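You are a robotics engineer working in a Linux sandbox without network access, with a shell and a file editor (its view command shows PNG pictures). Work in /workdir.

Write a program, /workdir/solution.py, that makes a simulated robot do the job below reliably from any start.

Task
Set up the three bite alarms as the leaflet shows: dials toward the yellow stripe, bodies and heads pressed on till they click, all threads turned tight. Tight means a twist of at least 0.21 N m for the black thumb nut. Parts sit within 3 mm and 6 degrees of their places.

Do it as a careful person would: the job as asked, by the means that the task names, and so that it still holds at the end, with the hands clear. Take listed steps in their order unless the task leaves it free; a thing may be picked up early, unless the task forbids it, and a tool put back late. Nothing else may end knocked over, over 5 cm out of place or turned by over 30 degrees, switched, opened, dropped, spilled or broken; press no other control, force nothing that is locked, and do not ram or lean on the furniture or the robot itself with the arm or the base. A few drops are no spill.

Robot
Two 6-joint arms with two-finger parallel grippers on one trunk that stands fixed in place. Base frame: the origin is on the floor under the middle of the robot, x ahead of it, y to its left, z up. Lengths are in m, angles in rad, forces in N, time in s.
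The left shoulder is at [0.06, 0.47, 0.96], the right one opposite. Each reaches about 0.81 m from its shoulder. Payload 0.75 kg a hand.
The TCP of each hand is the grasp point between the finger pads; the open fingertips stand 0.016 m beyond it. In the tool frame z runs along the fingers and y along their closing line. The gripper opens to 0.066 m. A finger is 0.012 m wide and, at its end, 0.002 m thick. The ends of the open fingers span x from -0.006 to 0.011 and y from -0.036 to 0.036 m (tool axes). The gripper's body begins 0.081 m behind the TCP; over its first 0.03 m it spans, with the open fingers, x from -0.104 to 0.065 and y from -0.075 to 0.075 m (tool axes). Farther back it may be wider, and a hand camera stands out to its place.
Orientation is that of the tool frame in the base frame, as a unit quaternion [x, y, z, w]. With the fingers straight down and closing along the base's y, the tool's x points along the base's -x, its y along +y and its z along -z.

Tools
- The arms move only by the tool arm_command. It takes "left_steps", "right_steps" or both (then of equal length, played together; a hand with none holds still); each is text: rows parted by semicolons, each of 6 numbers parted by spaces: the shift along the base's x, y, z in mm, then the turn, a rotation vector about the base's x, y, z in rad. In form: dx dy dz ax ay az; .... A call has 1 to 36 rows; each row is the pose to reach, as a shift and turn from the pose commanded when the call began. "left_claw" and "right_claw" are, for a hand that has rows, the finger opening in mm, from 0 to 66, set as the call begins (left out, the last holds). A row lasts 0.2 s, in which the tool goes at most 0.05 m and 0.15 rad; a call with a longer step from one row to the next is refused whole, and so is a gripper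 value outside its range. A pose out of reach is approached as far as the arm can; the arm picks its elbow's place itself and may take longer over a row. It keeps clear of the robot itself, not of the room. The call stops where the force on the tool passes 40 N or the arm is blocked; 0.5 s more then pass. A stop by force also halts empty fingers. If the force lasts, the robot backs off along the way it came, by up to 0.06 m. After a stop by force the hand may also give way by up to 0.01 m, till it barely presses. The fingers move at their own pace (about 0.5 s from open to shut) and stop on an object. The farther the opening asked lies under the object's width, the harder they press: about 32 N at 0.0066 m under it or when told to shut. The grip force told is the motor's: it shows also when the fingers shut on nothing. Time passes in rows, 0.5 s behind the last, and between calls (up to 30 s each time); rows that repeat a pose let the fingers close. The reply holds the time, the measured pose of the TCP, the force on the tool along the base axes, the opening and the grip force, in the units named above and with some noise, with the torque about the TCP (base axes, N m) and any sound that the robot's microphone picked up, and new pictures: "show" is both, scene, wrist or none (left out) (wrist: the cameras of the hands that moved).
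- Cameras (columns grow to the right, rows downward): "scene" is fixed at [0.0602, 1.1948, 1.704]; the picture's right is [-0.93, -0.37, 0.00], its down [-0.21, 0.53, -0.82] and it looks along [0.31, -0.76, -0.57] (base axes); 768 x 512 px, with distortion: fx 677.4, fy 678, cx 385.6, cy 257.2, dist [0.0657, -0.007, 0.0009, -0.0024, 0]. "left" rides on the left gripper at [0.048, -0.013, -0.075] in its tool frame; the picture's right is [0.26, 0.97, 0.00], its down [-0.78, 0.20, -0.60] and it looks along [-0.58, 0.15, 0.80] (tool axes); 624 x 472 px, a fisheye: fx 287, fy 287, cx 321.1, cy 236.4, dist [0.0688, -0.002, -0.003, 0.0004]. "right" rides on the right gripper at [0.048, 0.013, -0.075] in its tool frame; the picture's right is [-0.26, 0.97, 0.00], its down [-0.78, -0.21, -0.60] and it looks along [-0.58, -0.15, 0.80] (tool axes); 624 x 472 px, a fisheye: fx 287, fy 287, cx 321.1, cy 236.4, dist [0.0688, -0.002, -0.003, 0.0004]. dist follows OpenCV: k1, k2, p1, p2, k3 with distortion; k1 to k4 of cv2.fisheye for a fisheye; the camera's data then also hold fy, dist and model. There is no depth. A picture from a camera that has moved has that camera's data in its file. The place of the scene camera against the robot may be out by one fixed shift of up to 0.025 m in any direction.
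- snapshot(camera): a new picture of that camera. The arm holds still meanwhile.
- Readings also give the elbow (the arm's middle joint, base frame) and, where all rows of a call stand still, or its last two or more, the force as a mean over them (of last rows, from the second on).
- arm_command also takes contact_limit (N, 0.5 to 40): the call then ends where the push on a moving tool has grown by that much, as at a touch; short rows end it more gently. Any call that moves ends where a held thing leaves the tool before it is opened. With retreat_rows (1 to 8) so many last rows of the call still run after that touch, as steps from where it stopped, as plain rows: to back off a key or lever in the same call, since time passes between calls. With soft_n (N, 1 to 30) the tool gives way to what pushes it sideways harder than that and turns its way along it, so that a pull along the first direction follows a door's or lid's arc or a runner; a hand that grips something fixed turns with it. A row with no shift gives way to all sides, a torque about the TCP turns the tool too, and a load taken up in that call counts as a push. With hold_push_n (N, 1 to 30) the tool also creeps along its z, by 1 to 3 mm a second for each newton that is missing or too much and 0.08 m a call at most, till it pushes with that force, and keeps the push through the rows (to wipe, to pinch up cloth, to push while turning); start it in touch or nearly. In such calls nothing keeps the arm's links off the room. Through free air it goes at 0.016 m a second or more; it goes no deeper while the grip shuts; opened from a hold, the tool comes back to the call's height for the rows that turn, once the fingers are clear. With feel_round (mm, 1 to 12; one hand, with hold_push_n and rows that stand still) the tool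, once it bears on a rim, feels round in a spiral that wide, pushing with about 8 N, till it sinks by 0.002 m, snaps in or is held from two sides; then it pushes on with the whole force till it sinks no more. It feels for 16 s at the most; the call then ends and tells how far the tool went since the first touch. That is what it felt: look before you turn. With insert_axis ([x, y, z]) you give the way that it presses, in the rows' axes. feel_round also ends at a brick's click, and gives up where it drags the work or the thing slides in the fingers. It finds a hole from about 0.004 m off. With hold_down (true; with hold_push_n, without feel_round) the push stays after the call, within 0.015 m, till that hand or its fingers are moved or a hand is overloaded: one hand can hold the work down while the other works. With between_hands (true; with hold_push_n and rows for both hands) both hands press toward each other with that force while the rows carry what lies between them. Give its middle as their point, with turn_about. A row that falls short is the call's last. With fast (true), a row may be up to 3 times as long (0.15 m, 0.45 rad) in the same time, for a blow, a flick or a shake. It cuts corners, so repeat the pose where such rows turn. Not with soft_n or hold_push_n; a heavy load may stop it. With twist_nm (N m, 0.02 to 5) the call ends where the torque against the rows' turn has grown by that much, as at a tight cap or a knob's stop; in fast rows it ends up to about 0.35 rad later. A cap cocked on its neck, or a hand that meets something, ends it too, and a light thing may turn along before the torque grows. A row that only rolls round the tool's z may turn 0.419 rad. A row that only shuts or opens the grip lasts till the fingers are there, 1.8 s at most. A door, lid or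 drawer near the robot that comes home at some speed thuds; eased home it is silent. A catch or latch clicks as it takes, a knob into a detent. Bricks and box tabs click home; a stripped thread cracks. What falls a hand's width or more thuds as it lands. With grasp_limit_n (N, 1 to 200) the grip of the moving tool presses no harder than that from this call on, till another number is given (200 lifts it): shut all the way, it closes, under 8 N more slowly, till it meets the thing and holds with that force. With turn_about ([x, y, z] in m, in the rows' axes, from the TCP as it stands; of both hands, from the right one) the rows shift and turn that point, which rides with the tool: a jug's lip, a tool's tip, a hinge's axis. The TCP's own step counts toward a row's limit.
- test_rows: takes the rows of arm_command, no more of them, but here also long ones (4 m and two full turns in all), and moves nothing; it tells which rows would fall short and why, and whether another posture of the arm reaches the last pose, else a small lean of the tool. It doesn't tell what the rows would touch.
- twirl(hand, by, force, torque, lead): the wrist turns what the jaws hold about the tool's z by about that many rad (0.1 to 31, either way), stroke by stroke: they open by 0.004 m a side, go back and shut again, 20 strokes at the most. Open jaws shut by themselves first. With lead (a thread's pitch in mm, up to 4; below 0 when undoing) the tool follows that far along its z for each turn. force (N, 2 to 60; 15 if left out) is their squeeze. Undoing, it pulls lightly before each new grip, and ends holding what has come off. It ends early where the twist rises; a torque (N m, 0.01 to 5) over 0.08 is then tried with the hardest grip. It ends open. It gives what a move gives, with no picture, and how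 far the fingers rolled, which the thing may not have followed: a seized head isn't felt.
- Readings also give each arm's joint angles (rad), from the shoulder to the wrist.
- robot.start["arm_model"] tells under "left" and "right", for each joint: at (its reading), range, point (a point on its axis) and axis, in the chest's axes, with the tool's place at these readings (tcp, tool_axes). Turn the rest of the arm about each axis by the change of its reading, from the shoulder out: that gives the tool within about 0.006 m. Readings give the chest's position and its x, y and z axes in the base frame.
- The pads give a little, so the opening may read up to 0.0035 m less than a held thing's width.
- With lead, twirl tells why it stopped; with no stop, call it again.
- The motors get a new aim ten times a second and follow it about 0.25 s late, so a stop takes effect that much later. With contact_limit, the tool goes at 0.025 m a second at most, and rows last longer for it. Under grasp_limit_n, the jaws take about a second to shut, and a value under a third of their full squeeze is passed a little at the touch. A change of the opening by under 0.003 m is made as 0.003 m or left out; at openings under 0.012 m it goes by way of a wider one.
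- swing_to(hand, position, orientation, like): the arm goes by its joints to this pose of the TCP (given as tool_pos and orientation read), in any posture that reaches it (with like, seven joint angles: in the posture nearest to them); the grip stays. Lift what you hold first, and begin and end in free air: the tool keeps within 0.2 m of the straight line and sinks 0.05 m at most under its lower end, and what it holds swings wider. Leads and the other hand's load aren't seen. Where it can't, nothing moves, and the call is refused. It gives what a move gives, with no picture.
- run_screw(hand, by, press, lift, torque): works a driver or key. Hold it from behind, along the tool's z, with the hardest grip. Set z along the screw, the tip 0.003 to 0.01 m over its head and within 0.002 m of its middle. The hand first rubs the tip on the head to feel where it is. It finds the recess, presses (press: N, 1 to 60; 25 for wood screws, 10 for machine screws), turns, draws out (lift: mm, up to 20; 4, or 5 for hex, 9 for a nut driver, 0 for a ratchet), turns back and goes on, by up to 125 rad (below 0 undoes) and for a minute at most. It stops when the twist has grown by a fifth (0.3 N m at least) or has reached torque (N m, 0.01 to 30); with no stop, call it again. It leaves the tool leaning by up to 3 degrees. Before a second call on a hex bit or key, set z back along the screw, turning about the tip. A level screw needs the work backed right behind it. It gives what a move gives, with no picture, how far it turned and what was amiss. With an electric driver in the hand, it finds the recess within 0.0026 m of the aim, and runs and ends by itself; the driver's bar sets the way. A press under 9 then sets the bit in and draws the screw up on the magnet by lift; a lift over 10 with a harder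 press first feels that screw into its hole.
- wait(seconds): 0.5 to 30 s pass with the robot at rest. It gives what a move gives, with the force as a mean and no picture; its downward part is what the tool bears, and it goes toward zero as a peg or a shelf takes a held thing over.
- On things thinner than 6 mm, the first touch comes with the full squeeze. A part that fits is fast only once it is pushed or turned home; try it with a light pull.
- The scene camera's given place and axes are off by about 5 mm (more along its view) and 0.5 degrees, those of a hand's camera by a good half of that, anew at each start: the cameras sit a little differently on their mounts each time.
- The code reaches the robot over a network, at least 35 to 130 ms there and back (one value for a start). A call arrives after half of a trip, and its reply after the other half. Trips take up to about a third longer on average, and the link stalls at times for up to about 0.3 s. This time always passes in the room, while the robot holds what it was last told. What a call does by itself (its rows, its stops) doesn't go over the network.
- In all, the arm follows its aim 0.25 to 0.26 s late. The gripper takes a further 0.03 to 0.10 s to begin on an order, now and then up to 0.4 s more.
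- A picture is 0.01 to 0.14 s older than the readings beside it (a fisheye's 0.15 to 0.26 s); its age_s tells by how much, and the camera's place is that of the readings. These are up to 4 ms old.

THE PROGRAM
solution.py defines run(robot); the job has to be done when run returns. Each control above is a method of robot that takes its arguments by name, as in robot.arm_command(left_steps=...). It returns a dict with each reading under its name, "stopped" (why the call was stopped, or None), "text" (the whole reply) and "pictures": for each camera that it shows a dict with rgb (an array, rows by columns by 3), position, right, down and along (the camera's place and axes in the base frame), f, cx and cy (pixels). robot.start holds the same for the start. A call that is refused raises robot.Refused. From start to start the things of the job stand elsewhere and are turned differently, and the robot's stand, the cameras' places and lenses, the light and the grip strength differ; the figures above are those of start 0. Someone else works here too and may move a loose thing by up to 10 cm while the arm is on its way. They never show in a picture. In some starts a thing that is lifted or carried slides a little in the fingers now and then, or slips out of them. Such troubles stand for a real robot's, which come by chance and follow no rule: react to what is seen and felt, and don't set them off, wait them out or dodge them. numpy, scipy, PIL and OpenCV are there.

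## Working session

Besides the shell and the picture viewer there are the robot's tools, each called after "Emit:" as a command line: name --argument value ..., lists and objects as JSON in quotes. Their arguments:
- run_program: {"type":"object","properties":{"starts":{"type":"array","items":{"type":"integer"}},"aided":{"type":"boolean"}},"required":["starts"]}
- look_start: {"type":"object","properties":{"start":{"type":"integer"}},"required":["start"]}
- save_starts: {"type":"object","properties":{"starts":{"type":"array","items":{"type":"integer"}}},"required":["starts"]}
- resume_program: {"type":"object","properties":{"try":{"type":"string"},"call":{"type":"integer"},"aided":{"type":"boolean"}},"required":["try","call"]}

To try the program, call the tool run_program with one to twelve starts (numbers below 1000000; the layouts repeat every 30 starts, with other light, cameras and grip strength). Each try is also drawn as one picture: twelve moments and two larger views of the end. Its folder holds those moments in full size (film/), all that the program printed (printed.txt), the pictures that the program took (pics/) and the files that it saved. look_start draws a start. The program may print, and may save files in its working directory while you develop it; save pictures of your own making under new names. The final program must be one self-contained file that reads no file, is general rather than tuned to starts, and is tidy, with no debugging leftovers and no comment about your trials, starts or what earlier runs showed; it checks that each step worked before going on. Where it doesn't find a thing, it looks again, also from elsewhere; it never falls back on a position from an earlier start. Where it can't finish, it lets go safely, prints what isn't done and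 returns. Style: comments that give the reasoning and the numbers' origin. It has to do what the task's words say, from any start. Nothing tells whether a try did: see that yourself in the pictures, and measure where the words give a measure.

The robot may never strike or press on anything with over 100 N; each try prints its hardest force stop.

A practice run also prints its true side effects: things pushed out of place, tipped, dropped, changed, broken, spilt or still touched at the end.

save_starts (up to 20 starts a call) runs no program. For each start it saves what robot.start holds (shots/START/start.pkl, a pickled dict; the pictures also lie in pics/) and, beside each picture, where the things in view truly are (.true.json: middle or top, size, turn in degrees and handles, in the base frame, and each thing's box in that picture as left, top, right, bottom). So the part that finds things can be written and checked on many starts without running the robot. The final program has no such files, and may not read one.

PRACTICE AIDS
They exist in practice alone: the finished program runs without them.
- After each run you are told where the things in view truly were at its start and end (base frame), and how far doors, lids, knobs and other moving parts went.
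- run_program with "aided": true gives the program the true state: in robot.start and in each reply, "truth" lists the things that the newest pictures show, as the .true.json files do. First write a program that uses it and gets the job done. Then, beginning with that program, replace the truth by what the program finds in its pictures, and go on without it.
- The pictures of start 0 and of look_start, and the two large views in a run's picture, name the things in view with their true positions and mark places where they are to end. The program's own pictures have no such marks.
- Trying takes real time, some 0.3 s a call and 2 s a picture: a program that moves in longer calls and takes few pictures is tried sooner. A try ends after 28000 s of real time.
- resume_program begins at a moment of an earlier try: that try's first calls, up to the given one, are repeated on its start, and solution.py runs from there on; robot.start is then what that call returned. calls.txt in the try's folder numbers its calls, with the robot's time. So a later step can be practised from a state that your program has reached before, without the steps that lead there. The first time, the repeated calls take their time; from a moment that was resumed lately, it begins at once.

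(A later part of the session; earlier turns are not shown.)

```bash
cd /workdir; cat src/k_mounting.py src/z_job.py; cat dev/mk.sh dev/build.py dev/harness.py
```

```text
# ---------------------------------------------------------------------------
# Mounting: getting a held part into its place and making it fast
# ---------------------------------------------------------------------------

# Offsets (mm, along the view and across it) of one try after another; distance is seen least well.
PECKS = ((0, 0), (0, 0), (-1.5, 0), (1.5, 0), (0, 1), (0, -1), (-3, 0), (3, 0), (-1.5, -1), (1.5, 1),
         (-1.5, 1), (1.5, -1), (0, 2), (0, -2))

# N m.  The joints' friction reads up to 0.2 on a free nut; the task asks for 0.21.
TWIST = 0.25
PITCH = 1.25 * MM   # of the studs' M8 thread


class Place:
    """Where a part belongs: at `seat` on its base, after going `depth` mm into or over it.

    It may first touch something at `mouth` mm over the seat.
    """

    def __init__(self, base, seat, depth, mouth=None):
        self.base, self.seat = base, seat
        self.depth, self.mouth = depth * MM, (mouth or depth) * MM

    @property
    def pose(self):
        return self.base.pose @ self.seat

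    def height(self, pose):
        """How high over its seat a part at this pose is; endless if it is plainly beside the place."""
        off = pose - self.pose
        return off[2] if np.linalg.norm(off[:2]) < 0.012 and angle_of(off) < 15 else np.inf


class Fitter(Hands):
    @staticmethod
    def over(arm, place, height):
        """The tool's pose that holds the load this high over its place."""
        return (place.pose + height * EZ) @ arm.grip.inv

    def offset(self, arm, place):
        """Look, and tell how the load lies from its place.  A touch may have shifted the grip."""
        arm.grip_cov = arm.grip_cov + spread(0.5, 1)
        self.look(arm, touching=True)
        return (arm.tool @ arm.grip) - place.pose

    def hover(self, arm, place):
        self.travel(arm, arm.reach(self.over(arm, place, place.mouth + 0.016)))
        for _ in range(3):
            off = (arm.tool @ arm.grip) - place.pose
            if np.linalg.norm(off[:2]) < 0.003 and angle_of(off) < 2:
                return
            self.move(arm, self.over(arm, place, place.mouth + 0.008))

    def enter(self, arm, place):
        """Peck the load into its place: down lightly, to and fro on the rim, look, and up again."""
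        self.hover(arm, place)
        ahead = unit(arm.tool.R[:, 2] * (1, 1, 0))
        across = np.cross(EZ, ahead)
        # Only toward the shoulder and back is the arm stiff enough to slide a thing on the rim.
        outward = unit((arm.tool.p - arm.shoulder) * (1, 1, 0))
        top, bias, error, clicks = place.mouth - place.depth, np.zeros(3), np.zeros(3), arm.clicks
        for far, aside in PECKS:
            shift = (far * ahead + aside * across) * MM + error
            rim = self.over(arm, place, place.depth) + (shift + bias)
            path = [rim + (top + 0.005) * EZ] + [rim + (out * outward + up * EZ) * MM for out, up in (
                (0, 2), (1, -2.5), (-2.5, -3), (0, -3.5))]
            arm.follow([arm.reach(tool) for tool in path], push=3, slow=3, show=True)
            off = self.offset(arm, place)
            height = place.height(arm.tool @ arm.grip + -error)
            if arm.clicks > clicks or height < place.depth - min(0.0035, place.depth / 3):
                return
            # Where it landed off its aim, the next aim makes up for half of that.
            bias = np.clip(bias + 0.5 * (shift - off[:3]) * (1, 1, 0), -0.003, 0.003)
            # It stands on the rim, so more height than that is an error of distance in the picture.
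            top = min(0, place.mouth - place.depth, key=lambda top: abs(place.depth + top - off[2] + error[2]))
            sight = (arm.tool @ arm.grip).p - arm.eye.p
            excess = np.clip(off[2] - place.depth - top - 0.0015, 0, 0.006)
            error = excess * sight / min(sight[2], -0.7 * np.linalg.norm(sight))
        raise Trouble('the %s does not go in' % arm.load.name)

    def press(self, arm, place, force, **options):
        """Press toward the seat.  The aim only ever goes down, or the part might come out again."""
        arm.send([arm.pressing(arm.reach(self.over(arm, place, 0)), force)], rest=3, **options)

    def leave(self, arm, place, clicked=False):
        """Let go of a part that is in its place, and see that it stays there."""
        thing = arm.load
        self.let_go(arm, place.pose, place.base)
        if not clicked and (thing.state == 'missed' or place.height(thing.pose) > 0.0045):
            raise Trouble('the %s does not sit right' % thing.name)
        thing.place = place

    def seat(self, arm, place):
        """Posts, bar and batteries only slide home, but may sit tight: press until they go no deeper."""
        self.enter(arm, place)
        last = np.inf
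        for force, within in ((6, 0), (13, 0.0015), (20, 0.003), (26, 0.0045)):
            self.press(arm, place, force, show=True)
            self.offset(arm, place)
            height = place.height(arm.tool @ arm.grip)
            if height == np.inf:
                break
            if height < within and last - height < 0.001:
                return self.leave(arm, place)
            last = height
        raise Trouble('the %s does not go home' % arm.load.name)

    def snap(self, arm, place):
        """Bodies and heads click at 5 to 25 N; the push grows until one is heard."""
        clicks = arm.clicks
        self.enter(arm, place)
        for force in (10, 16, 21, 26, 30, 34):
            if arm.clicks == clicks and not arm.stopped:
                self.press(arm, place, force)
        arm.send([arm.neutral], show=True)
        self.offset(arm, place)
        if arm.clicks == clicks:
            raise Trouble('the %s does not click' % arm.load.name)
        self.leave(arm, place, clicked=True)

    def screw(self, arm, place):
        """Set the nut on its stud and turn it tight."""
        nut = arm.load
        self.enter(arm, place)
        self.let_go(arm, Pose(np.r_[place.pose.p[:2], (arm.tool @ arm.grip).p[2]]), place.base)
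        nut.place = place
        for _ in range(3):
            # Once its thread has taken, the nut must not be lifted: the post would come along.
            if nut.state == 'missed' or place.height(Pose(nut.pose.p, place.pose.R)) > place.depth - 0.002:
                nut.place = None
                raise Trouble('the nut is not on its stud')
            if self.tighten(arm, nut):
                return
        raise Defeat('the nut does not get tight')

    def sweep(self, arm, nut):
        """The tilt that lets the hand swing farthest round the nut, and that swing's headings."""
        space = Space(arm, self.room.points([nut] + self.room.posts))
        best = []
        for tilt in range(30, 66, 5):
            grasps = [Grasp(12, 30, heading, tilt) for heading in range(100, -101, -5)]
            for free, run in itertools.groupby(grasps, lambda grasp: space.cost(
                    Pose(nut.place.pose.p + 0.004 * EZ), grasp.pose, 0.046, 0) < 5):
                best = max(best, list(run) * int(free), key=len)
        if len(best) < 5:
            raise Defeat('no room to turn the nut')
        return best

    def stroke(self, arm, nut, grasps, back, show):
        """Grip the nut, swing through these grasps, and back open.  Tells if the nut held against it."""
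        def arc(some, sink=0.0):
            return [arm.reach(Pose(nut.pose.p - sink * EZ) @ grasp.pose) for grasp in some]

        arm.set_claw(0, 2)
        arm.follow(arc(grasps[2::2] + grasps[-1:], 0.001), push=0, twist_nm=TWIST)
        held = arm.twist > TWIST or 'torque' in (arm.stopped or '')
        heading = np.arctan2(arm.tool.R[1, 2], arm.tool.R[0, 2]) / DEG
        self.room.belief.loosen(nut, spread((0.1, 0.1, 0.5), 0.1))
        arm.send([arm.neutral], claw=0.046, rest=2)
        way = [grasp for grasp in back[::-2] if grasp.heading > heading] + back[:1]
        arm.follow(arc(way), show=show or held)
        if show or held:
            self.look(arm)
        return held

    def tighten(self, arm, nut):
        """The tool cannot stand upright this far out, so the whole hand swings round the nut.

        The nut is tight when it is down, sinks no more, and has held three times against the hardest
        grip.  Fingers that slip on it wander off, so those strokes are short.
        """
        grasps = self.sweep(arm, nut)
        self.travel(arm, arm.reach(backed(Pose(nut.pose.p) @ grasps[0].pose)))
        self.move(arm, Pose(nut.pose.p) @ grasps[0].pose, claw=0.046)
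        holds, held, turned = [], False, 0
        limit = ((nut.pose - nut.place.pose)[2] / PITCH + 2) * 360
        while turned < limit and len(holds) < 3:
            some = grasps[:9] if held else grasps
            before, turned = turned, turned + some[0].heading - some[-1].heading
            low = (nut.pose - nut.place.pose)[2] < 0.0025
            held = self.stroke(arm, nut, some, grasps, low or turned // 360 > before // 360)
            height = (nut.pose - nut.place.pose)[2]
            holds = [old for old in holds if old - height < 0.0006] + [height] * int(held and height < 0.0025)
        self.move(arm, backed(arm.tool))
        return len(holds) >= 3
# ---------------------------------------------------------------------------
# The job, in the leaflet's order
# ---------------------------------------------------------------------------

def turns(count, y, z):
    """A seat at y and z (mm) on its base, in each of the turns that look alike."""
    return [upright(0, y * MM, z * MM, 2 * np.pi * k / count) for k in range(count)]


class Job(Fitter):
    def steps(self):
        """Name, the things that will do, their places, and the way to mount them."""
        room = self.room
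        for side, y in zip(('left', 'right'), POSTS_Y):
            yield side + ' post', room.posts, [Place(room.plate, s, 32) for s in turns(4, y, 8)], self.seat
        yield 'bar', [room.bar], [Place(room.plate, s, 27.5) for s in turns(1, 0, 108)], self.seat
        for side, post in zip(('left', 'right'), sorted(room.posts, key=lambda post: -post.pose.p[1])):
            yield side + ' nut', room.nuts, [Place(post, s, 14) for s in turns(12, 0, 114)], self.screw
        for colour, body in room.bodies.items():
            seats = turns(1, PEGS_Y[colour], 13.8)
            yield body.name, [body], [Place(room.bar, s, 14) for s in seats], self.snap
        for colour, body in room.bodies.items():
            yield colour + ' battery', room.batteries, [Place(body, s, 26) for s in turns(1, 0, 40.6)], self.seat
        for colour, head in room.heads.items():
            # The head passes over the battery, which stands 22 mm out of the collar.
            seats = turns(1, 0, 62.7)
            yield head.name, [head], [Place(room.bodies[colour], s, 4, 26) for s in seats], self.snap

    def carry(self, cost, thing, arm, grasp, goal):
        if cost == np.inf:
            raise Trouble('no way to take the %s' % thing.name)
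        self.take(arm, thing, grasp)
        self.put_down(arm, goal)

    def ease(self, thing, points):
        """The least cost of taking the thing where it stands, among these points."""
        return min([9] + [option[0] for option in options(self.arms, points, thing, thing.pose, thing.lift)])

    def make_way(self):
        """Move out the parts that the finished stand would shut in, nearest to the robot first."""
        room, stand = self.room, self.room.finished_stand()
        parts = [thing for thing in room.loose() if thing.pose and thing not in room.posts + [room.bar]]
        for thing in sorted(parts, key=lambda thing: thing.pose.p[0]):
            under = thing.shape.distance((thing.pose + thing.lift * EZ).inv @ stand) < 0.03
            if under or any(self.ease(thing, np.vstack([points, stand])) > self.ease(thing, points) + 1
                            for points in (room.points(room.loose()), room.points([thing]))):
                self.find(thing)
                self.unblock(thing)
                self.carry(*plan_aside(room, thing, room.bar))

    def unblock(self, thing):
        """If loose neighbours leave the fingers no room at the thing, move them aside."""
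        room = self.room
        near = [other for other in room.loose() if other is not thing and other not in room.astray()
                and other.shape.distance(other.pose.inv @ thing.pose.p[None]) < 0.1]
        for other in sorted(near, key=lambda other: self.ease(thing, room.points([thing, other]))):
            if self.ease(thing, room.points([thing])) > self.ease(thing, room.points([thing] + near)) + 4:
                carry = plan_aside(room, other, thing)
                if carry[0] < np.inf:
                    self.carry(*carry)

    def clear_middle(self, thing):
        """Make room to hand the thing over."""
        for other in self.room.loose():
            if other is not thing and other not in self.room.astray() and in_middle(other.pose.p) > 0.5:
                carry = plan_aside(self.room, other, thing)
                if carry[0] < np.inf and in_middle(carry[-1].p) < 0.5:
                    self.carry(*carry)

    def bring(self, things, places):
        """Get one of these things into a hand that can mount it; returns that arm and the place."""
        room = self.room
        for _ in range(4):
            loose = [thing for thing in things if not thing.place]
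            if all(thing in room.astray() for thing in loose):
                self.find(loose[0])
            poses = [place.pose for place in places]
            carry = cost, thing, arm, grasp, goal = min(
                (plan(room, thing, poses, places[0].mouth + 0.01)
                 for thing in loose if thing not in room.astray()), key=lambda carry: carry[0])
            if cost == np.inf:
                self.unblock(thing)
                self.clear_middle(thing)
            elif goal in poses:
                self.take(arm, thing, grasp)
                return arm, places[poses.index(goal)]
            else:
                self.carry(*carry)
        raise Trouble('no way to take the %s to its place' % things[0].name)

    def recover(self):
        """After trouble, get the hands empty."""
        for arm in self.arms:
            if arm.load:
                for _ in range(3):
                    if Space(arm, self.room.points()).clearance(arm.tool, arm.gap, arm.load) < 0.012:
                        self.move(arm, arm.tool + 0.02 * EZ)
                self.set_aside(arm)

    def insist(self, name, action):
        for _ in range(6):
            try:
                self.recover()
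                return action()
            except Trouble as trouble:
                print('%s: %s' % (name, trouble))
        raise Defeat('%s did not work out' % name)

    def work(self):
        self.insist('survey', self.survey)
        self.insist('making way', self.make_way)
        for name, things, places, fasten in self.steps():
            self.insist(name, lambda: fasten(*self.bring(things, places)))
        self.park(self.busy)


def run(robot):
    Job(robot).work()
#!/bin/bash
# mk.sh [checkpoint [until]] : dev solution with the logging harness
cd /workdir; python dev/build.py
cat > solution.py <<F
import sys;sys.path.insert(0,'/workdir/dev')
from harness import main
def run(robot): main(robot,'${1:+/workdir/$1}' or None,'$2' or None)
F
import glob
def build():
    return '\n\n'.join(open(f).read() for f in sorted(glob.glob('/workdir/src/[a-z]_*.py')))
if __name__=='__main__': open('/workdir/dev/prog.py','w').write(build())
"""Dev wrapper: counts calls, logs every call and every look, saves checkpoints."""
import pickle, copy, time, io, sys, traceback, os
import numpy as np
import prog
from prog import *
np.set_printoptions(suppress=True,linewidth=200,precision=1)
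class Link:
    Refused=Exception
    def __init__(s,robot,n=0): s.r,s.n,s.start,s.calls=robot,n,robot.start,[];s.Refused=getattr(robot,'Refused',Exception);s.wait=0;s.last=robot.start;s.truth=[];s.known={}
    def __getattr__(s,name):
        if name.startswith('__'): raise AttributeError(name)
        def call(**k):
            t=time.time();r=getattr(s.r,name)(**k);s.n+=1;s.wait+=time.time()-t
            s.calls.append(dict(n=s.n,name=name,k=k,pics=list(r.get('pictures',{})),r={a:b for a,b in r.items() if a!='pictures'}));s.last=r
            if r.get('truth'): s.truth=r['truth']['things'] if isinstance(r['truth'],dict) else r['truth']
            if 'twist_nm' in k:
                h='left' if 'left_steps' in k else 'right';note('  stroke Mz %.2f gap %.1f'%(r[h+'_moment'][2],r[h+'_finger_gap']*1000),(r['stopped'] or '')[:75])
            elif r['stopped']: note('STOP',r['stopped'][:150])
            if 'out of reach' in r['text']: note('REACH',[l[-110:] for l in r['text'].splitlines() if 'out of reach' in l])
            [note('HEARD',l) for l in r['text'].splitlines() if l.startswith('heard')]
            return r
        return call
    def __reduce__(s): return (type(None),())
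LINK=None;LOOKS=[];T0=time.time()
def note(*a):
    with open('notes.txt','a') as f: f.write('%3d '%LINK.n+' '.join(str(x) for x in a)+'\n')
prog.print=lambda *a:(note('PRINT',*a),print(*a))
def mm(v): return np.r_[v[:3]*1000,np.degrees(v[3:])].round(1)
def force(arm): return np.array(arm.reply.get(arm.name+'_mean force',arm.reply[arm.name+'_ft_force']))
def wrapm(cls,name):
    def deco(f):
        g=getattr(cls,name);setattr(cls,name,lambda *a,**k:f(g,*a,**k));return f
    return deco
def truth(room,t,pose):
    '''the true entry nearest to this estimate'''
    key={'post':'post','bar':'bar','nut':'nut','battery':'battery'}.get(t.name,t.name.replace(' ',' alarm '))
    c=[x for x in LINK.truth if x['name'].endswith(key)];m=pose@t.shape.middle+TABLE*EZ
    x=min(c,key=lambda x:np.linalg.norm(m-x['centre']),default=None)
    return x if x and (t.colour or np.linalg.norm(m-x['centre'])<.04) else None
RISE={'post':.064,'bar':.014,'nut':.0085,'battery':.024,'body':.033,'head':.030}
def true_off(H,arm,place):
    t=arm.load;k=t.name.split()[-1];pose=arm.tool@arm.grip;x=truth(H.room,t,pose)
    if not x: return ''
    b=place.base;y0=.1 if H.room.plate.pose.p[1]>.075 else .05
    if b is H.room.plate: seat=np.array([.59,y0,.74])+place.seat.p
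    else:
        bx=truth(H.room,b,b.pose) or LINK.known.get(b)
        if not bx: return ''
        seat=np.array(bx['centre'])-RISE[b.name.split()[-1]]*EZ+turn(((bx['yaw']+90)*DEG if k=='body' else 0)*EZ)@place.seat.p
    off=np.array(x['centre'])-RISE[k]*EZ-seat;est=pose@(RISE[k]*EZ)-place.pose@(RISE[k]*EZ)
    return 'TRUE %s err %s t%s'%((off*1000).round(),((est-off)*1000).round(),x['tilt'])
@wrapm(Room,'see')
def see(g,room,arm,*a,**k):
    before={t:(t.pose,t.doubted) for t in room.things};grip=arm.grip if arm.load else None
    g(room,arm,*a,**k)
    for t,(p,d) in before.items():
        if t.held or not p: continue
        if p and t.pose and np.linalg.norm(t.pose.p-p.p)>.012: note('  MOVED',t.name,p.p*1000,mm(t.pose-p),'%.2f'%t.match)
        elif t.doubted and not d and not t.place: note('  doubt',t.name,'%.2f'%t.match)
    for t in room.things:
        if t.pose and not t.held and t is not room.plate: LINK.known[t]=truth(room,t,t.pose) or LINK.known.get(t)
    if grip:
        d=(arm.grip@Pose(grip.inv@PINCH))-(grip@Pose(grip.inv@PINCH))
        if np.linalg.norm(d[:3])>.003 or angle_of(d)>4 or arm.load.state!='seen': note('  SLID',mm(d),'gap %.1f'%(arm.gap*1000),arm.load.state,'%.2f'%arm.load.match)
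    LOOKS.append(dict(n=LINK.n,truth=LINK.truth,arm=arm.name,eye=arm.eye,tool=arm.tool,mount=arm.mount,gap=arm.gap,balance=arm.balance,q=arm.q,errors=arm.errors.copy(),
        load=room.things.index(arm.load) if arm.load else None,grip=arm.grip,block=room.block.pose,
        things=[(t.name,t.pose,t.held,t.state,t.match) for t in room.things]))
@wrapm(Fitter,'offset')
def offset(g,H,arm,place):
    off=g(H,arm,place);note('  '+sys._getframe(2).f_code.co_name,mm(off),'F',force(arm),'m%.2f'%arm.load.match,'base',place.base.state,'%.2f'%place.base.match,true_off(H,arm,place));return off
@wrapm(Hands,'take')
def take(g,H,arm,thing,grasp):
    note('take',thing.name,arm.name,grasp.heading,grasp.tilt,grasp.height,(thing.pose.p*1000).round());g(H,arm,thing,grasp)
    note('  took gap %.1f'%(arm.gap*1000),mm(arm.grip-grasp.pose.inv),'m%.2f'%thing.match)
@wrapm(Hands,'put_down')
def put_down(g,H,arm,spot):
    t=arm.load;g(H,arm,spot);note('  put',(spot.p*1000).round(),mm(t.pose-spot),t.state,'%.2f'%t.match)
@wrapm(Fitter,'leave')
def leave(g,H,arm,place,**k):
    t=arm.load
    try: g(H,arm,place,**k)
    finally: note('  left',mm(t.pose-place.pose),t.state,'%.2f'%t.match)
@wrapm(Fitter,'sweep')
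def sweep(g,H,arm,nut):
    r=g(H,arm,nut);note('  sweep',r[0].tilt,r[0].heading,r[-1].heading);return r
@wrapm(Hands,'look')
def look(g,H,arm,**k):
    g(H,arm,**k);f=sys._getframe(2)
    if f.f_code.co_name=='stroke': n=f.f_locals['nut'];x=truth(H.room,n,n.pose);note('  nut',mm(n.pose-n.place.pose)[:3],n.state,'%.2f'%n.match,*((x['centre'][2],x['yaw']) if x else ()))
UNTIL=[None]
@wrapm(Job,'insist')
def insist(g,H,name,*a):
    H.__dict__.setdefault('done',[])
    if name in H.done: return
    if name==UNTIL[0]: raise SystemExit
    note('==',name,'clock %.0f real %.0f wait %.0f'%(LINK.last['clock'],time.time()-T0,LINK.wait));g(H,name,*a);H.done.append(name);checkpoint(H,name);end()
def checkpoint(job,name):
    keep=[a.reply for a in job.arms];sh=[(t.shape,t.grasps) for t in job.room.things]
    for a in job.arms: a.picture=None;a.reply={k:v for k,v in a.reply.items() if k!='pictures'}
    for t in job.room.things: t.shape=t.grasps=None
    pickle.dump((LINK.n,job),open('cp_%03d_%s.pkl'%(LINK.n,name.replace(' ','_')),'wb'))
    for a,r in zip(job.arms,keep): a.reply=r
    for t,x in zip(job.room.things,sh): t.shape,t.grasps=x
def begin(robot,cp=None):
    global LINK
    LINK=Link(robot)
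    if not cp: return LINK,Job(LINK)
    LINK.n,job=pickle.load(open(cp,'rb'))
    job.room.robot=LINK
    for a in job.arms: a.robot=LINK
    fresh=Room.__new__(Room)
    _m=Room.mount_camera;Room.mount_camera=lambda *a:None
    class R: start=pickle.load(open('/workdir/shots/0/start.pkl','rb'))
    fresh.__init__(R);Room.mount_camera=_m
    for a,b in zip(job.room.things+[job.room.block]+job.arms,fresh.things+[fresh.block]+fresh.arms):
        for k,v in vars(b).items():
            if k in('shape','grasps','rests') or not hasattr(a,k): setattr(a,k,v)
    return LINK,job
def end():
    pickle.dump(dict(looks=LOOKS,calls=LINK.calls),open('log.pkl','wb'))
def main(robot,cp=None,until=None):
    UNTIL[0]=until;link,job=begin(robot,cp)
    try: job.work()
    except SystemExit: pass
    except Exception: note(traceback.format_exc());print(traceback.format_exc()[-400:])
    note('== end clock %.0f real %.0f wait %.0f'%(LINK.last['clock'],time.time()-T0,LINK.wait));end()
```

```bash
cd /workdir; cat dev/pecks.py; cat dev/view.py; python dev/pecks.py 021 post 5 | cut -c1-700
```

```text
"""pecks.py RUNPREFIX [kind]: one line per carry that ended in pecks"""
import sys,re,glob
for run in sorted(glob.glob('/workdir/runs/%s*'%sys.argv[1])):
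    cur=None;out=[]
    for line in open(run+'/notes.txt'):
        w=line.split()
        if len(w)>1 and w[1]=='take': cur=dict(t=' '.join(line[:line.index('[')].split()[2:]),n=w[0],e=[],s=[],x='');out.append(cur)
        m=re.match(r'\s*(\d+)\s+(enter|seat|snap) \[(.*?)\].*base (\w+) (\S+)(?:.*TRUE \[(.*?)\] err \[(.*?)\] t(\d+))?',line)
        if m and cur: cur['e' if m[2]=='enter' else 's'].append(m)
        if 'PRINT' in line and cur: cur['x']+=' !'+line.split(': ')[-1].strip()[4:]
    f=lambda s:','.join('%d'%float(v) for v in s.split()) if s else '?'
    for c in out:
        if (len(c['e'])>int(sys.argv[3]) or c['x']) and re.search(sys.argv[2],c['t']):
            print(run.split('start')[1],c['n'],c['t'],'x%d'%len(c['e']),' '.join('(%s|%s%s)'%(f(m[6]),f(m[7]),'' if m[4]=='seen' else ' '+m[4][0]) for m in c['e'][:4]),c['x'])
"""view.py RUN n[:crop] ... : overlays of logged looks; crop = f (full), l (load), or thing index"""
import sys,pickle,json,glob;sys.path.insert(0,'/workdir/dev')
from prog import *
exec(open('/workdir/dev/viz.py').read())
from PIL import Image
def picdata(f):
    d=json.load(open(f[:-4]+'.json'));d['rgb']=np.array(Image.open(f).convert('RGB'));return d
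def shapes():
    class R: start=start(0)
    m=Room.mount_camera;Room.mount_camera=lambda *a:None;r=Room(R);Room.mount_camera=m;return r
def picmap(run,log):
    ns=[c['n'] for c in log['calls'] if c.get('pics',c['k'].get('show','none')!='none')]
    fs=sorted(glob.glob(run+'/pics/*t.png'),key=lambda f:int(f.split('/')[-1].split('_')[0]))
    return dict(zip(ns[::-1],fs[::-1]))
def getrun(tag):
    run=glob.glob(f'/workdir/runs/{tag}*')[0];log=pickle.load(open(run+'/log.pkl','rb'));return run,log,picmap(run,log)
if __name__=='__main__':
    run,log,PM=getrun(sys.argv[1]);L={l['n']:l for l in log['looks']};R=shapes();ims=[]
    for a in sys.argv[2:]:
        n,_,crop=a.partition(':');l=L[min(L,key=lambda k:abs(k-int(n)))];pic=Picture(picdata(PM[l['n']]),l['balance'])
        items=[Item(t.shape,p) for t,(_,p,held,_,_) in zip(R.things,l['things']) if p and not held]
        if l['load'] is not None: items.insert(0,Item(R.things[l['load']].shape,l['mount'].inv@l['grip'],None,True))
        items.append(Item(fingers(round(l['gap']/MM)),l['mount'].inv,None,True,False))
        if l['block']: items.append(Item(R.block.shape,l['block'],measured=False))
        if crop[:1]=='r': items=[];crop=crop[1:]
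        k=dict(s=1,crop=(0,0,624,472)) if not crop else dict(s=2,crop=(156,100,468,336)) if crop=='c' else dict(s=2,crop=(156,20,468,256)) if crop=='b' else dict(s=4,crop=tuple(w-int(v)+d for v,d,w in zip(crop.split(',')*2,(-78,-59,78,59),(624,472)*2)))
        ims.append(label(draw(pic,items,l['eye'],**k),'%d %s'%(l['n'],' '.join('%s%s%.0f'%(t[0][0]+t[0].split()[-1][:3],t[3][0],t[4]*100) for t in l['things'] if t[3] and t[1]))))
    sheet(ims,min(len(ims),2 if len(ims)==4 else 3))
13 55 post left 180 50 60 x14 (0,1,30|1,-1,0) (0,1,31|1,0,-1) (-3,-1,32|1,0,0) (0,1,30|1,0,0)  !post does not go in
13 83 post left 180 50 60 x1 (-8,-1,32|6,1,-5)  !post does not go home !post is nowhere to be seen !post is nowhere to be seen !post is nowhere to be seen !post is nowhere to be seen
14 33 post right 90 55 60 x14 (1,-1,30|1,0,0) (-2,2,32|1,-1,0) (-3,1,32|1,-1,0) (1,0,30|1,-1,0)  !post does not go in
14 58 post right 90 50 60 x14 (0,-1,30|1,0,0) (0,0,30|1,0,1) (-4,2,32|1,-1,0) (0,0,30|2,0,0)  !post does not go in
17 47 post right 90 50 85 x14 (-3,-1,32|1,-1,-1) (1,-1,31|2,0,0) (-5,2,32|3,-1,0) (-2,2,32|3,0,0)  !post does not go in
```

```bash
cd /workdir; grep -n "" runs/021_start13/notes.txt | sed -n 1,80p | cut -c1-190
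```

```text
1:  2 == survey clock 4 real 3 wait 3
2:  4   MOVED red body [371.2 337.3  -0. ] [14.4  2.  -0.   0.  -0.  -2. ] 0.73
3:  4   MOVED blue body [412.6 275.5  -0. ] [12.1  0.1  0.   0.  -0.  -2.2] 0.71
4:  4   MOVED green head [509.4 333.   -0. ] [14.  -2.9 -0.  -0.  -0.  -1.8] 0.73
5: 11 == making way clock 38 real 51 wait 28
6: 11 take green head left 0 10 26 [526. 325.  -0.]
7: 16   took gap 42.8 [ 2.2  0.3 -1.4 -0.5  0.  -0.3] m0.80
8: 20   put [330. 250.   0.] [-0.5  0.2  0.1  0.1 -0.1 -0.7] seen 0.81
9: 20 == left post clock 69 real 93 wait 50
10: 20 take post right 0 20 85 [ 615. -225.    6.]
11: 25   took gap 15.1 [-0.  -0.7  0.1  0.5 -0.3 -0. ] m0.83
12: 29   put [380.  -0.   0.] [ 0.7 -1.  -0.  -0.   0.  -1.6] seen 0.82
13: 29 take post left -90 25 85 [381.  -1.  -0.]
14: 34   SLID [-0.3  1.4  1.  -2.   1.4 -4.9] gap 15.1 seen 0.73
15: 34   took gap 15.1 [ 2.   1.   1.5 -2.   1.4 -4.9] m0.73
16: 36   SLID [ 0.9 -0.7 -1.1  1.9 -0.2  3.9] gap 15.1 seen 0.78
17: 36   enter [-0.6  0.6 31.4  0.1 -0.7 -4.1] F [-0.2  0.1  9.7] m0.78 base seen 0.62 TRUE [-3.  0. 32.] err [ 2.  0. -1.] t1
18: 37   enter [ 1.4 -0.1 29.8  0.3 -0.2 -1.5] F [0.6 0.9 5.3] m0.81 base seen 0.66 TRUE [-1. -1. 30.] err [ 2.  1. -0.] t0
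19: 38   enter [-3.1 -1.2 30.8  0.4  0.2 -1.1] F [ 2.1 -1.9  9.6] m0.83 base seen 0.64 TRUE [-5. -2. 32.] err [ 2.  0. -1.] t0
20: 39   enter [ 0.8  0.3 25.6 -0.1 -0.1 -0.4] F [ 2.7 -2.7  3. ] m0.75 base seen 0.67 TRUE [-1.  0. 26.] err [ 2.  0. -0.] t1
21: 40   seat [ 0.2  0.3  2.2 -0.7 -0.6 -0.1] F [ 7.1 -4.1 10.1] m0.77 base seen 0.64 TRUE [-1.  0.  3.] err [ 1.  1. -1.] t2
22: 41   seat [ 0.3  0.1 -0.7 -0.3 -0.6 -0.3] F [ 0.9  0.1 12.1] m0.79 base seen 0.64 TRUE [-1.  0.  0.] err [ 1.  0. -1.] t2
23: 42   seat [ 0.3  0.4 -0.6 -0.3 -0.5 -0.1] F [ 0.9  1.9 15.3] m0.77 base seen 0.64 TRUE [-1.  0.  0.] err [ 1.  1. -1.] t2
24: 44   left [ 0.3  0.  -0.4  0.  -0.2  1.4] seen 0.81
25: 44 == right post clock 149 real 175 wait 118
26: 44 take post right 0 25 60 [ 615. -162.    6.]
27: 51   took gap 15.1 [ 0.1  1.1  1.1 -1.  -0.4  0.6] m0.79
28: 52   doubt blue body 0.02
29: 55   put [330.  50.   0.] [-1.   2.   0.  -0.1  0.  -4. ] seen 0.79
30: 55 take post left 180 50 60 [329.  52.   0.]
31: 60   SLID [21.9  0.3 17.3  0.1 -3.  -0.3] gap 15.1 seen 0.78
32: 60   took gap 15.1 [18.5  0.  19.4  0.1 -3.  -0.3] m0.78
33: 65   enter [ 1.1  0.4 30.2  0.  -0.2  3.3] F [-6.3  7.5  5.4] m0.79 base seen 0.65 TRUE [ 0.  1. 30.] err [ 1. -1.  0.] t1
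34: 66   enter [ 1.7  0.7 30.3 -0.4 -0.4 -1.1] F [ 3.1 -3.4  6.6] m0.81 base seen 0.63 TRUE [ 0.  1. 31.] err [ 1.  0. -1.] t1
35: 67   enter [-1.1 -0.6 31.7  0.5 -0.8 -0.3] F [-4.   5.8  7.7] m0.82 base seen 0.66 TRUE [-3. -1. 32.] err [ 1. -0. -0.] t0
36: 68   enter [ 1.6  0.7 29.9 -0.2 -0.3  2.3] F [ 5.4 -5.8  8.2] m0.78 base seen 0.66 TRUE [ 0.  1. 30.] err [ 1.  0. -0.] t1
37: 69   enter [-1.3  0.5 31.8  0.4 -0.5 -0.3] F [-2.5  2.2  8.2] m0.78 base seen 0.63 TRUE [-3.  0. 32.] err [ 1.  0. -0.] t1
38: 70   enter [-0.4 -1.6 31.6 -0.1  0.1 -1.8] F [-6.2  6.7  6.7] m0.79 base seen 0.66 TRUE [-2. -2. 32.] err [ 2.  0. -0.] t1
39: 71   enter [-4.1 -0.3 31.5  0.4 -0.6  1. ] F [-1.6  1.7  9.1] m0.80 base seen 0.66 TRUE [-6. -1. 32.] err [ 1.  0. -1.] t0
40: 72   enter [ 2.5  0.4 29.9  0.3 -0.  -0.4] F [-9.2  9.5  6.8] m0.77 base seen 0.63 TRUE [ 1.  0. 30.] err [ 2.  0. -0.] t1
41: 73   enter [-1.8 -2.4 32.1 -0.  -0.4  0.1] F [-0.5  1.1  8.2] m0.76 base seen 0.67 TRUE [-4. -2. 32.] err [ 2. -0.  0.] t1
42: 74   enter [ 1.9  0.6 29.6 -0.1 -0.   0.1] F [-1.  -0.1  7.4] m0.78 base seen 0.63 TRUE [ 1.  1. 30.] err [ 1. -0. -0.] t1
43: 75   enter [-2.8 -0.7 31.8 -0.   0.1 -2.2] F [-10.2  10.5   6.6] m0.81 base seen 0.64 TRUE [-4. -1. 32.] err [ 1.  0. -0.] t1
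44: 76   enter [ 2.6  0.7 30.2  0.3 -0.4  1. ] F [-4.9  5.8  6.9] m0.79 base seen 0.64 TRUE [ 1.  0. 30.] err [1. 0. 0.] t1
45: 77   enter [ 2.4  3.9 31.9  0.6 -0.7 -0.4] F [ 4.3 -5.7 10.7] m0.80 base seen 0.65 TRUE [ 0.  3. 32.] err [ 2.  0. -0.] t1
46: 78   enter [-1.9 -3.1 32.1  0.4 -0.1 -0.2] F [-10.6  12.1   7.1] m0.79 base seen 0.69 TRUE [-3. -3. 32.] err [ 1. -1.  0.] t1
47: 78 PRINT right post: the post does not go in
48: 83   put [330.  50.   0.] [-2.   1.  -0.  -0.   0.1  0. ] seen 0.76
49: 83 take post left 180 50 60 [328.  51.  -0.]
50: 88   SLID [24.6  1.  14.4 -0.5 -5.7 -2. ] gap 14.9 seen 0.68
51: 88   took gap 14.9 [21.2 -0.2 20.3 -0.5 -5.8 -2. ] m0.68
52: 91   enter [-2.2  1.  26.7  0.5 -0.1  0.3] F [-8.3  8.7  5.6] m0.74 base seen 0.63 TRUE [-8. -1. 32.] err [ 6.  1. -5.] t2
53: 92   seat [ 8.8  2.9 25.5  1.1 -1.4 -3.3] F [-1.8  5.  17.7] m0.64 base seen 0.63 TRUE [ 1.  0. 31.] err [ 6.  2. -6.] t6
54: 93   seat [ 8.7  4.3 24.1  0.6  0.2 -1.7] F [-5.  10.  16.9] m0.70 base seen 0.61 TRUE [ 2.  1. 31.] err [ 7.  3. -7.] t7
55: 94   seat [12.3  6.6 18.4 -0.7 -0.8  0.4] F [10.8 -4.7 24.8] m0.78 base seen 0.58 TRUE [ 5.  5. 31.] err [  6.   2. -13.] t11
56: 94 PRINT right post: the post does not go home
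57: 95   SLID [-3.6 -0.1 -2.6  0.5  0.8  0. ] gap 14.9 seen 0.80
58: 99   doubt post 0.10
59: 99   put [330.  50.   0.] [0.5 0.8 0.  0.  0.  0.3] missed 0.10
60:125   doubt battery 0.28
61:136 PRINT right post: the post is nowhere to be seen
62:160 PRINT right post: the post is nowhere to be seen
63:184 PRINT right post: the post is nowhere to be seen
64:206   doubt battery 0.29
65:208 PRINT right post: the post is nowhere to be seen
66:208 Traceback (most recent call last):
67:  File "/workdir/dev/harness.py", line 123, in main
68:    try: job.work()
69:         ~~~~~~~~^^
70:  File "/workdir/dev/prog.py", line 1959, in work
71:    self.insist(name, lambda: fasten(*self.bring(things, places)))
72:    ~~~~~~~~~~~^^^^^^^^^^^^^^^^^^^^^^^^^^^^^^^^^^^^^^^^^^^^^^^^^^^
73:  File "/workdir/dev/harness.py", line 32, in <lambda>
74:    g=getattr(cls,name);setattr(cls,name,lambda *a,**k:f(g,*a,**k));return f
75:                                                       ~^^^^^^^^^^
76:  File "/workdir/dev/harness.py", line 96, in insist
77:    note('==',name,'clock %.0f real %.0f wait %.0f'%(LINK.last['clock'],time.time()-T0,LINK.wait));g(H,name,*a);H.done.append(name);checkpoint(H,name);end()
78:                                                                                                   ~^^^^^^^^^^^
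79:  File "/workdir/dev/prog.py", line 1953, in insist
80:    raise Defeat('%s did not work out' % name)
```

```bash
cd /workdir; python dev/pecks.py 021 head 3 | cut -c1-300; python dev/pecks.py 021 'battery|body|bar' 3 | cut -c1-300;  python dev/pecks.py 020 'head' 3 | cut -c1-300
```

```text
10 468 blue head right 0 50 26 x14 (-1,-1,3|0,1,0) (1,-1,3|0,0,1) (-1,1,3|0,0,0) (2,-1,3|0,0,1)  !blue head does not go in
11 467 red head left -90 55 26 x4 (0,0,2|0,-1,1) (0,2,3|0,-1,0) (0,4,3|-1,-2,0) (0,0,0|0,-1,0) 
14 463 red head left 0 20 26 x7 (1,1,3|-1,0,1) (1,1,3|-1,-1,1) (0,0,3|-1,-1,1) (3,0,3|-1,0,1) 
14 489 green head left 0 55 26 x6 (-2,-1,3|0,0,0) (2,1,3|0,0,1) (-3,0,3|0,-1,0) (3,2,3|0,0,1) 
15 13 green head left -90 30 26 x0   !green head is not where it was
17 497 green head left 0 55 26 x14 (-1,1,3|1,-1,1) (-1,0,3|0,0,0) (-2,0,3|0,0,1) (2,2,3|0,-1,1)  !green head does not go in
17 524 green head left 0 55 26 x4 (1,1,3|-1,-1,1) (0,1,3|0,0,1) (-1,1,3|-1,0,1) (1,0,0|-1,-1,1) 
18 449 red head left 0 30 26 x14 (1,1,3|-1,-1,1) (1,1,3|0,-1,1) (-1,0,3|0,-1,1) (3,1,3|-1,-1,0)  !red head does not go in
18 487 green head left 0 55 26 x14 (-1,-2,3|1,-1,1) (0,1,3|0,0,1) (-1,1,3|0,-1,1) (2,2,3|0,-1,1)  !green head does not go in
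19 473 green head left 0 55 26 x6 (1,-1,3|0,-1,1) (0,-1,3|0,-1,1) (-2,0,3|0,0,1) (3,2,3|0,0,1) 
10 391 battery right 90 65 38 x14 (0,0,24|1,-2,2) (-1,3,25|1,-2,2) (1,-2,26|1,-2,1) (-1,3,25|0,-1,2)  !battery does not go in
11 416 battery right 0 10 38 x0   !battery slipped out of the fingers
11 431 battery left 0 60 38 x6 (1,1,25|-1,0,1) (2,1,25|-1,-1,2) (2,2,25|-2,-1,2) (2,0,25|-1,0,2) 
11 449 battery right 0 45 38 x0   !battery is not where it was
12 320 green body left 0 10 52 x0   !green body slipped out of the fingers
12 328 green body left 0 10 52 x0   !green body slipped out of the fingers !green body is nowhere to be seen !green body is nowhere to be seen !green body is nowhere to be seen !green body is nowhere to be seen
17 351 red body left 0 20 40 x4 (-2,-1,14|0,1,-1) (-1,0,14|0,0,-1) (-2,0,14|0,1,-1) (1,1,4|-1,0,-1) 
18 48 bar left 0 50 21 x1 (0,1,21|0,1,1)  !bar does not go home
18 349 green body left 0 55 52 x12 (-3,1,14|2,-1,-1) (-1,1,13|2,0,-1) (-4,-2,14|2,0,-1) (1,1,13|1,0,-1) 
19 381 battery right 90 10 38 x0   !battery slipped out of the fingers
4 443 red head left 0 25 26 x6 (1,3,3|-1,-1,1) (3,0,2|-2,-1,1) (0,0,3|-2,0,1) (4,1,2|-4,-2,-5) 
5 11 blue head left -90 10 26 x0   !blue head is not where it was
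5 14 blue head left -90 10 26 x0   !blue head is not where it was
```

```bash
cd /workdir; sed -n '/ 33 take post/,/ 83 /p' runs/021_start14/notes.txt | cut -c1-170 | head -48
```

```text
 33 take post right 90 55 60 [ 614. -214.    6.]
 38   took gap 15.1 [-2.2 -0.8  1.8  2.4 -1.7  1.3] m0.90
 40   enter [ 2.3 -0.9 29.9  0.2 -0.2 -0.3] F [4.  4.  6.6] m0.86 base seen 0.78 TRUE [ 1. -1. 30.] err [ 1. -0. -0.] t1
 41   enter [-0.6  0.8 32.  -0.1 -0.1  1.5] F [-0.4 -0.   7.7] m0.85 base seen 0.78 TRUE [-2.  2. 32.] err [ 1. -1.  0.] t1
 42   enter [-1.9 -0.1 32.1 -0.3 -0.1 -0.5] F [-1.1 -0.1  9.2] m0.83 base seen 0.78 TRUE [-3.  1. 32.] err [ 1. -1.  0.] t1
 43   enter [ 2.6 -1.3 30.2 -0.  -0.1 -0.1] F [0.7 2.3 7.9] m0.86 base seen 0.76 TRUE [ 1.  0. 30.] err [ 1. -1.  0.] t1
 44   enter [-0.4  2.1 32.4 -0.3 -0.3  0.2] F [-3.4 -5.6  7.9] m0.86 base seen 0.77 TRUE [-2.  3. 32.] err [ 1. -1.  0.] t1
 45   enter [ 1.4 -1.8 31.3 -0.  -0.2 -0. ] F [-1.5 -3.5  7.2] m0.84 base seen 0.79 TRUE [ 0. -1. 31.] err [ 1. -1.  0.] t1
 46   enter [-3.8  0.9 32.3 -0.3 -0.3  0.2] F [1.  2.3 8.1] m0.83 base seen 0.77 TRUE [-5.  2. 32.] err [ 1. -1.  0.] t1
 47   enter [ 2.1 -0.8 30.2 -0.3  0.   0.1] F [-0.9  0.2  7.1] m0.85 base seen 0.79 TRUE [ 1.  0. 30.] err [ 1. -0.  0.] t1
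 48   enter [-2.4  0.1 32.3 -0.3 -0.7  0.5] F [2.  3.1 9.7] m0.85 base seen 0.80 TRUE [-4.  1. 32.] err [ 1. -1.  0.] t0
 49   enter [ 2.2 -1.5 30.7 -0.4  0.   0.3] F [-1.4 -1.8  7.5] m0.86 base seen 0.78 TRUE [ 1.  0. 30.] err [ 1. -1.  1.] t1
 50   enter [-0.8  1.  32.2 -0.5 -0.5  0.1] F [2.3 3.7 8.6] m0.86 base seen 0.78 TRUE [-3.  2. 32.] err [ 2. -0.  0.] t1
 51   enter [ 2.4 -0.7 30.  -0.2 -0.1 -0.1] F [-0.9  0.2  8.6] m0.86 base seen 0.79 TRUE [ 1.  0. 30.] err [ 1. -0.  0.] t1
 52   enter [-0.9  3.3 32.5 -0.3 -0.5  0.2] F [0.8 2.9 8.5] m0.85 base seen 0.82 TRUE [-3.  4. 32.] err [ 2. -0.  0.] t1
 53   enter [ 0.7 -2.6 31.8 -0.1 -0.6 -0.1] F [0.9 1.2 8. ] m0.85 base seen 0.78 TRUE [-1. -2. 32.] err [ 1. -0. -0.] t1
 53 PRINT right post: the post does not go in
 58   put [380.  50.   0.] [-0.5 -0.6 -0.   0.  -0.   1.2] seen 0.85
 58 take post right 90 50 60 [380.  49.  -0.]
 62   took gap 15.1 [ 0.6 -0.1 -2.   2.1 -0.4  2.4] m0.87
 64   enter [ 1.3 -1.1 30.4 -0.  -0.4  0.2] F [3.4 2.9 6.1] m0.84 base seen 0.74 TRUE [ 0. -1. 30.] err [ 1. -0.  0.] t0
 65   enter [ 1.4 -0.4 30.5 -0.1 -0.3  0.1] F [2.3 1.3 5.8] m0.85 base seen 0.77 TRUE [ 0.  0. 30.] err [ 1. -0.  1.] t0
 66   enter [-2.6  1.1 32.1 -0.1 -0.1 -0.3] F [1.1 0.3 8.1] m0.85 base seen 0.78 TRUE [-4.  2. 32.] err [ 1. -1.  0.] t0
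 67   enter [ 1.8 -0.6 30.5 -0.2  0.   0. ] F [-6.1 -7.1  7.2] m0.85 base seen 0.77 TRUE [ 0.  0. 30.] err [ 2. -0.  0.] t1
 68   enter [-0.4  1.8 32.8 -0.3 -0.3  0.1] F [-5.1 -8.3  7.7] m0.86 base seen 0.76 TRUE [-3.  3. 32.] err [ 2. -1.  1.] t0
 69   enter [ 0.7 -2.1 31.6  0.6  0.1  0.1] F [-5.4 -7.8  6.8] m0.87 base seen 0.78 TRUE [-1. -2. 31.] err [ 2. -1.  1.] t1
 70   enter [-3.9  0.7 32.3 -0.2 -0.5 -0.8] F [-0.3 -0.5  7.3] m0.83 base seen 0.77 TRUE [-6.  2. 32.] err [ 2. -1.  0.] t0
 71   enter [ 3.1 -1.4 30.6 -0.8  0.3  0.6] F [0.1 2.9 7.5] m0.86 base seen 0.75 TRUE [ 1.  0. 30.] err [ 2. -0.  1.] t2
 72   enter [-2.3  1.1 32.3 -0.2 -0.5  0.1] F [-1.2 -0.8  9. ] m0.84 base seen 0.77 TRUE [-4.  2. 32.] err [ 1. -1.  0.] t0
 73   enter [ 2.7 -1.2 30.7 -0.  -0.1  0.1] F [-1.4 -1.2  8.6] m0.85 base seen 0.77 TRUE [ 1.  0. 30.] err [ 1. -1.  1.] t1
 74   enter [-2.   3.5 32.  -0.  -0.4  0.1] F [-3.7 -4.4  8.1] m0.84 base seen 0.77 TRUE [-4.  4. 32.] err [ 2. -0.  0.] t0
 75   enter [ 1.8 -1.  30.8  0.2 -0.3 -0.1] F [-7.1 -8.3  7.7] m0.83 base seen 0.76 TRUE [ 0. -1. 30.] err [ 1. -0.  1.] t0
 76   enter [-0.7  2.2 32.4 -0.1 -0.4  0.3] F [-5.2 -8.3  7.7] m0.85 base seen 0.79 TRUE [-2.  3. 32.] err [ 1. -1.  0.] t0
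 77   enter [ 1.3 -3.3 32.4 -0.3 -0.7  1.3] F [-5.3 -6.2  8.2] m0.86 base seen 0.81 TRUE [-1. -3. 32.] err [ 2. -0.  0.] t0
 77 PRINT right post: the post does not go in
 82   put [380.  50.   0.] [-2.1  1.4 -0.  -0.   0.   1.4] seen 0.84
 82 take post right 90 50 60 [378.  51.  -0.]
 87   SLID [ 1.1 -0.5 -3.   1.8 -0.5  1.8] gap 15.1 seen 0.86
 87   took gap 15.1 [-0.1 -0.3 -2.5  1.8 -0.3  1.8] m0.86
 89   enter [ 1.7 -1.2 30.5 -0.1 -0.5  0.1] F [-3.3 -4.3  6.2] m0.87 base seen 0.78 TRUE [-1.  0. 30.] err [ 2. -1.  1.] t0
 90   enter [ 0.8 -0.6 24.3  0.3 -0.9  1.2] F [4.1 3.1 3.4] m0.89 base seen 0.78 TRUE [-1. -1. 24.] err [1. 0. 0.] t1
 91   seat [ 0.2 -0.2 -0.   0.3 -1.   0. ] F [ -7.9 -10.7  10. ] m0.89 base seen 0.76 TRUE [-1. -1.  0.] err [ 0.  1. -0.] t1
 92   seat [ 0.2 -0.5  0.1  0.1 -0.2 -0.1] F [-5.9 -8.8 14.7] m0.89 base seen 0.75 TRUE [0. 0. 0.] err [-0. -1.  0.] t0
 94   left [ 0.4 -0.8 -0.1 -0.1 -0.9 -2.4] seen 0.88
 94 == bar clock 362 real 387 wait 324
 94 take bar left 0 50 21 [450.  81.   0.]
 99   took gap 10.8 [ 1.2 -0.1  1.3 -0.1 -0.1 -0.5] m0.73
101   enter [-2.3  2.   9.1  1.   1.6  0.1] F [-3.5  4.3 -1.2] m0.78 base seen 0.85 TRUE [-2.  2.  9.] err [ 0. -0.  0.] t2
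```

```bash
cd /workdir; export OMP_NUM_THREADS=1; python dev/view.py 021_start14 39:rc 40:rc 65:rc 90:rc; python - <<'E'
from PIL import Image
print(Image.open('/tmp/a.png').size)
E
```

```text
(1248, 944)
```

View /tmp/a.png

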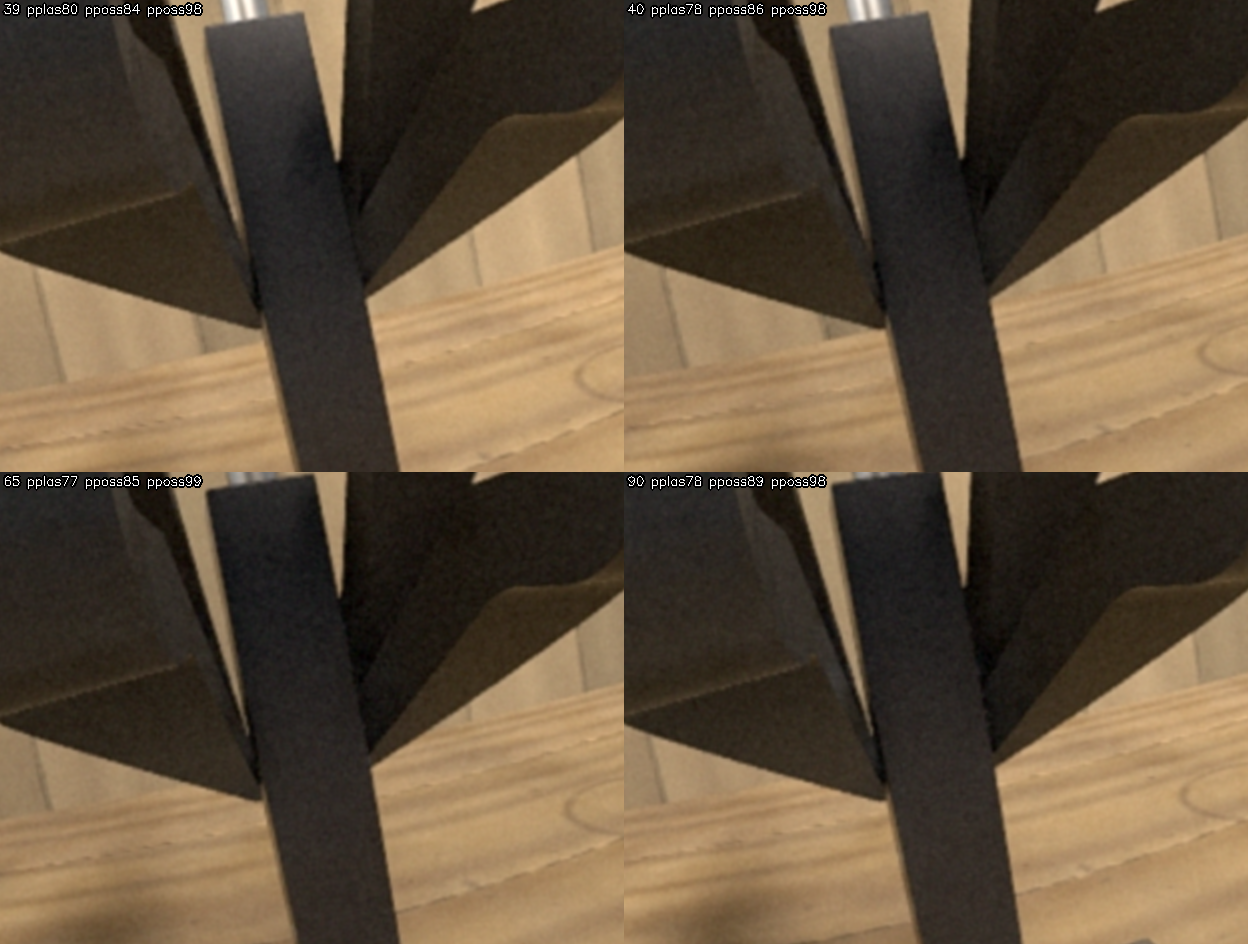

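```bash
cd /workdir; export OMP_NUM_THREADS=1; python dev/view.py 021_start14 39:r365,405 40:r365,405 65:r365,405 90:r365,405
```

```text
(no output)
```

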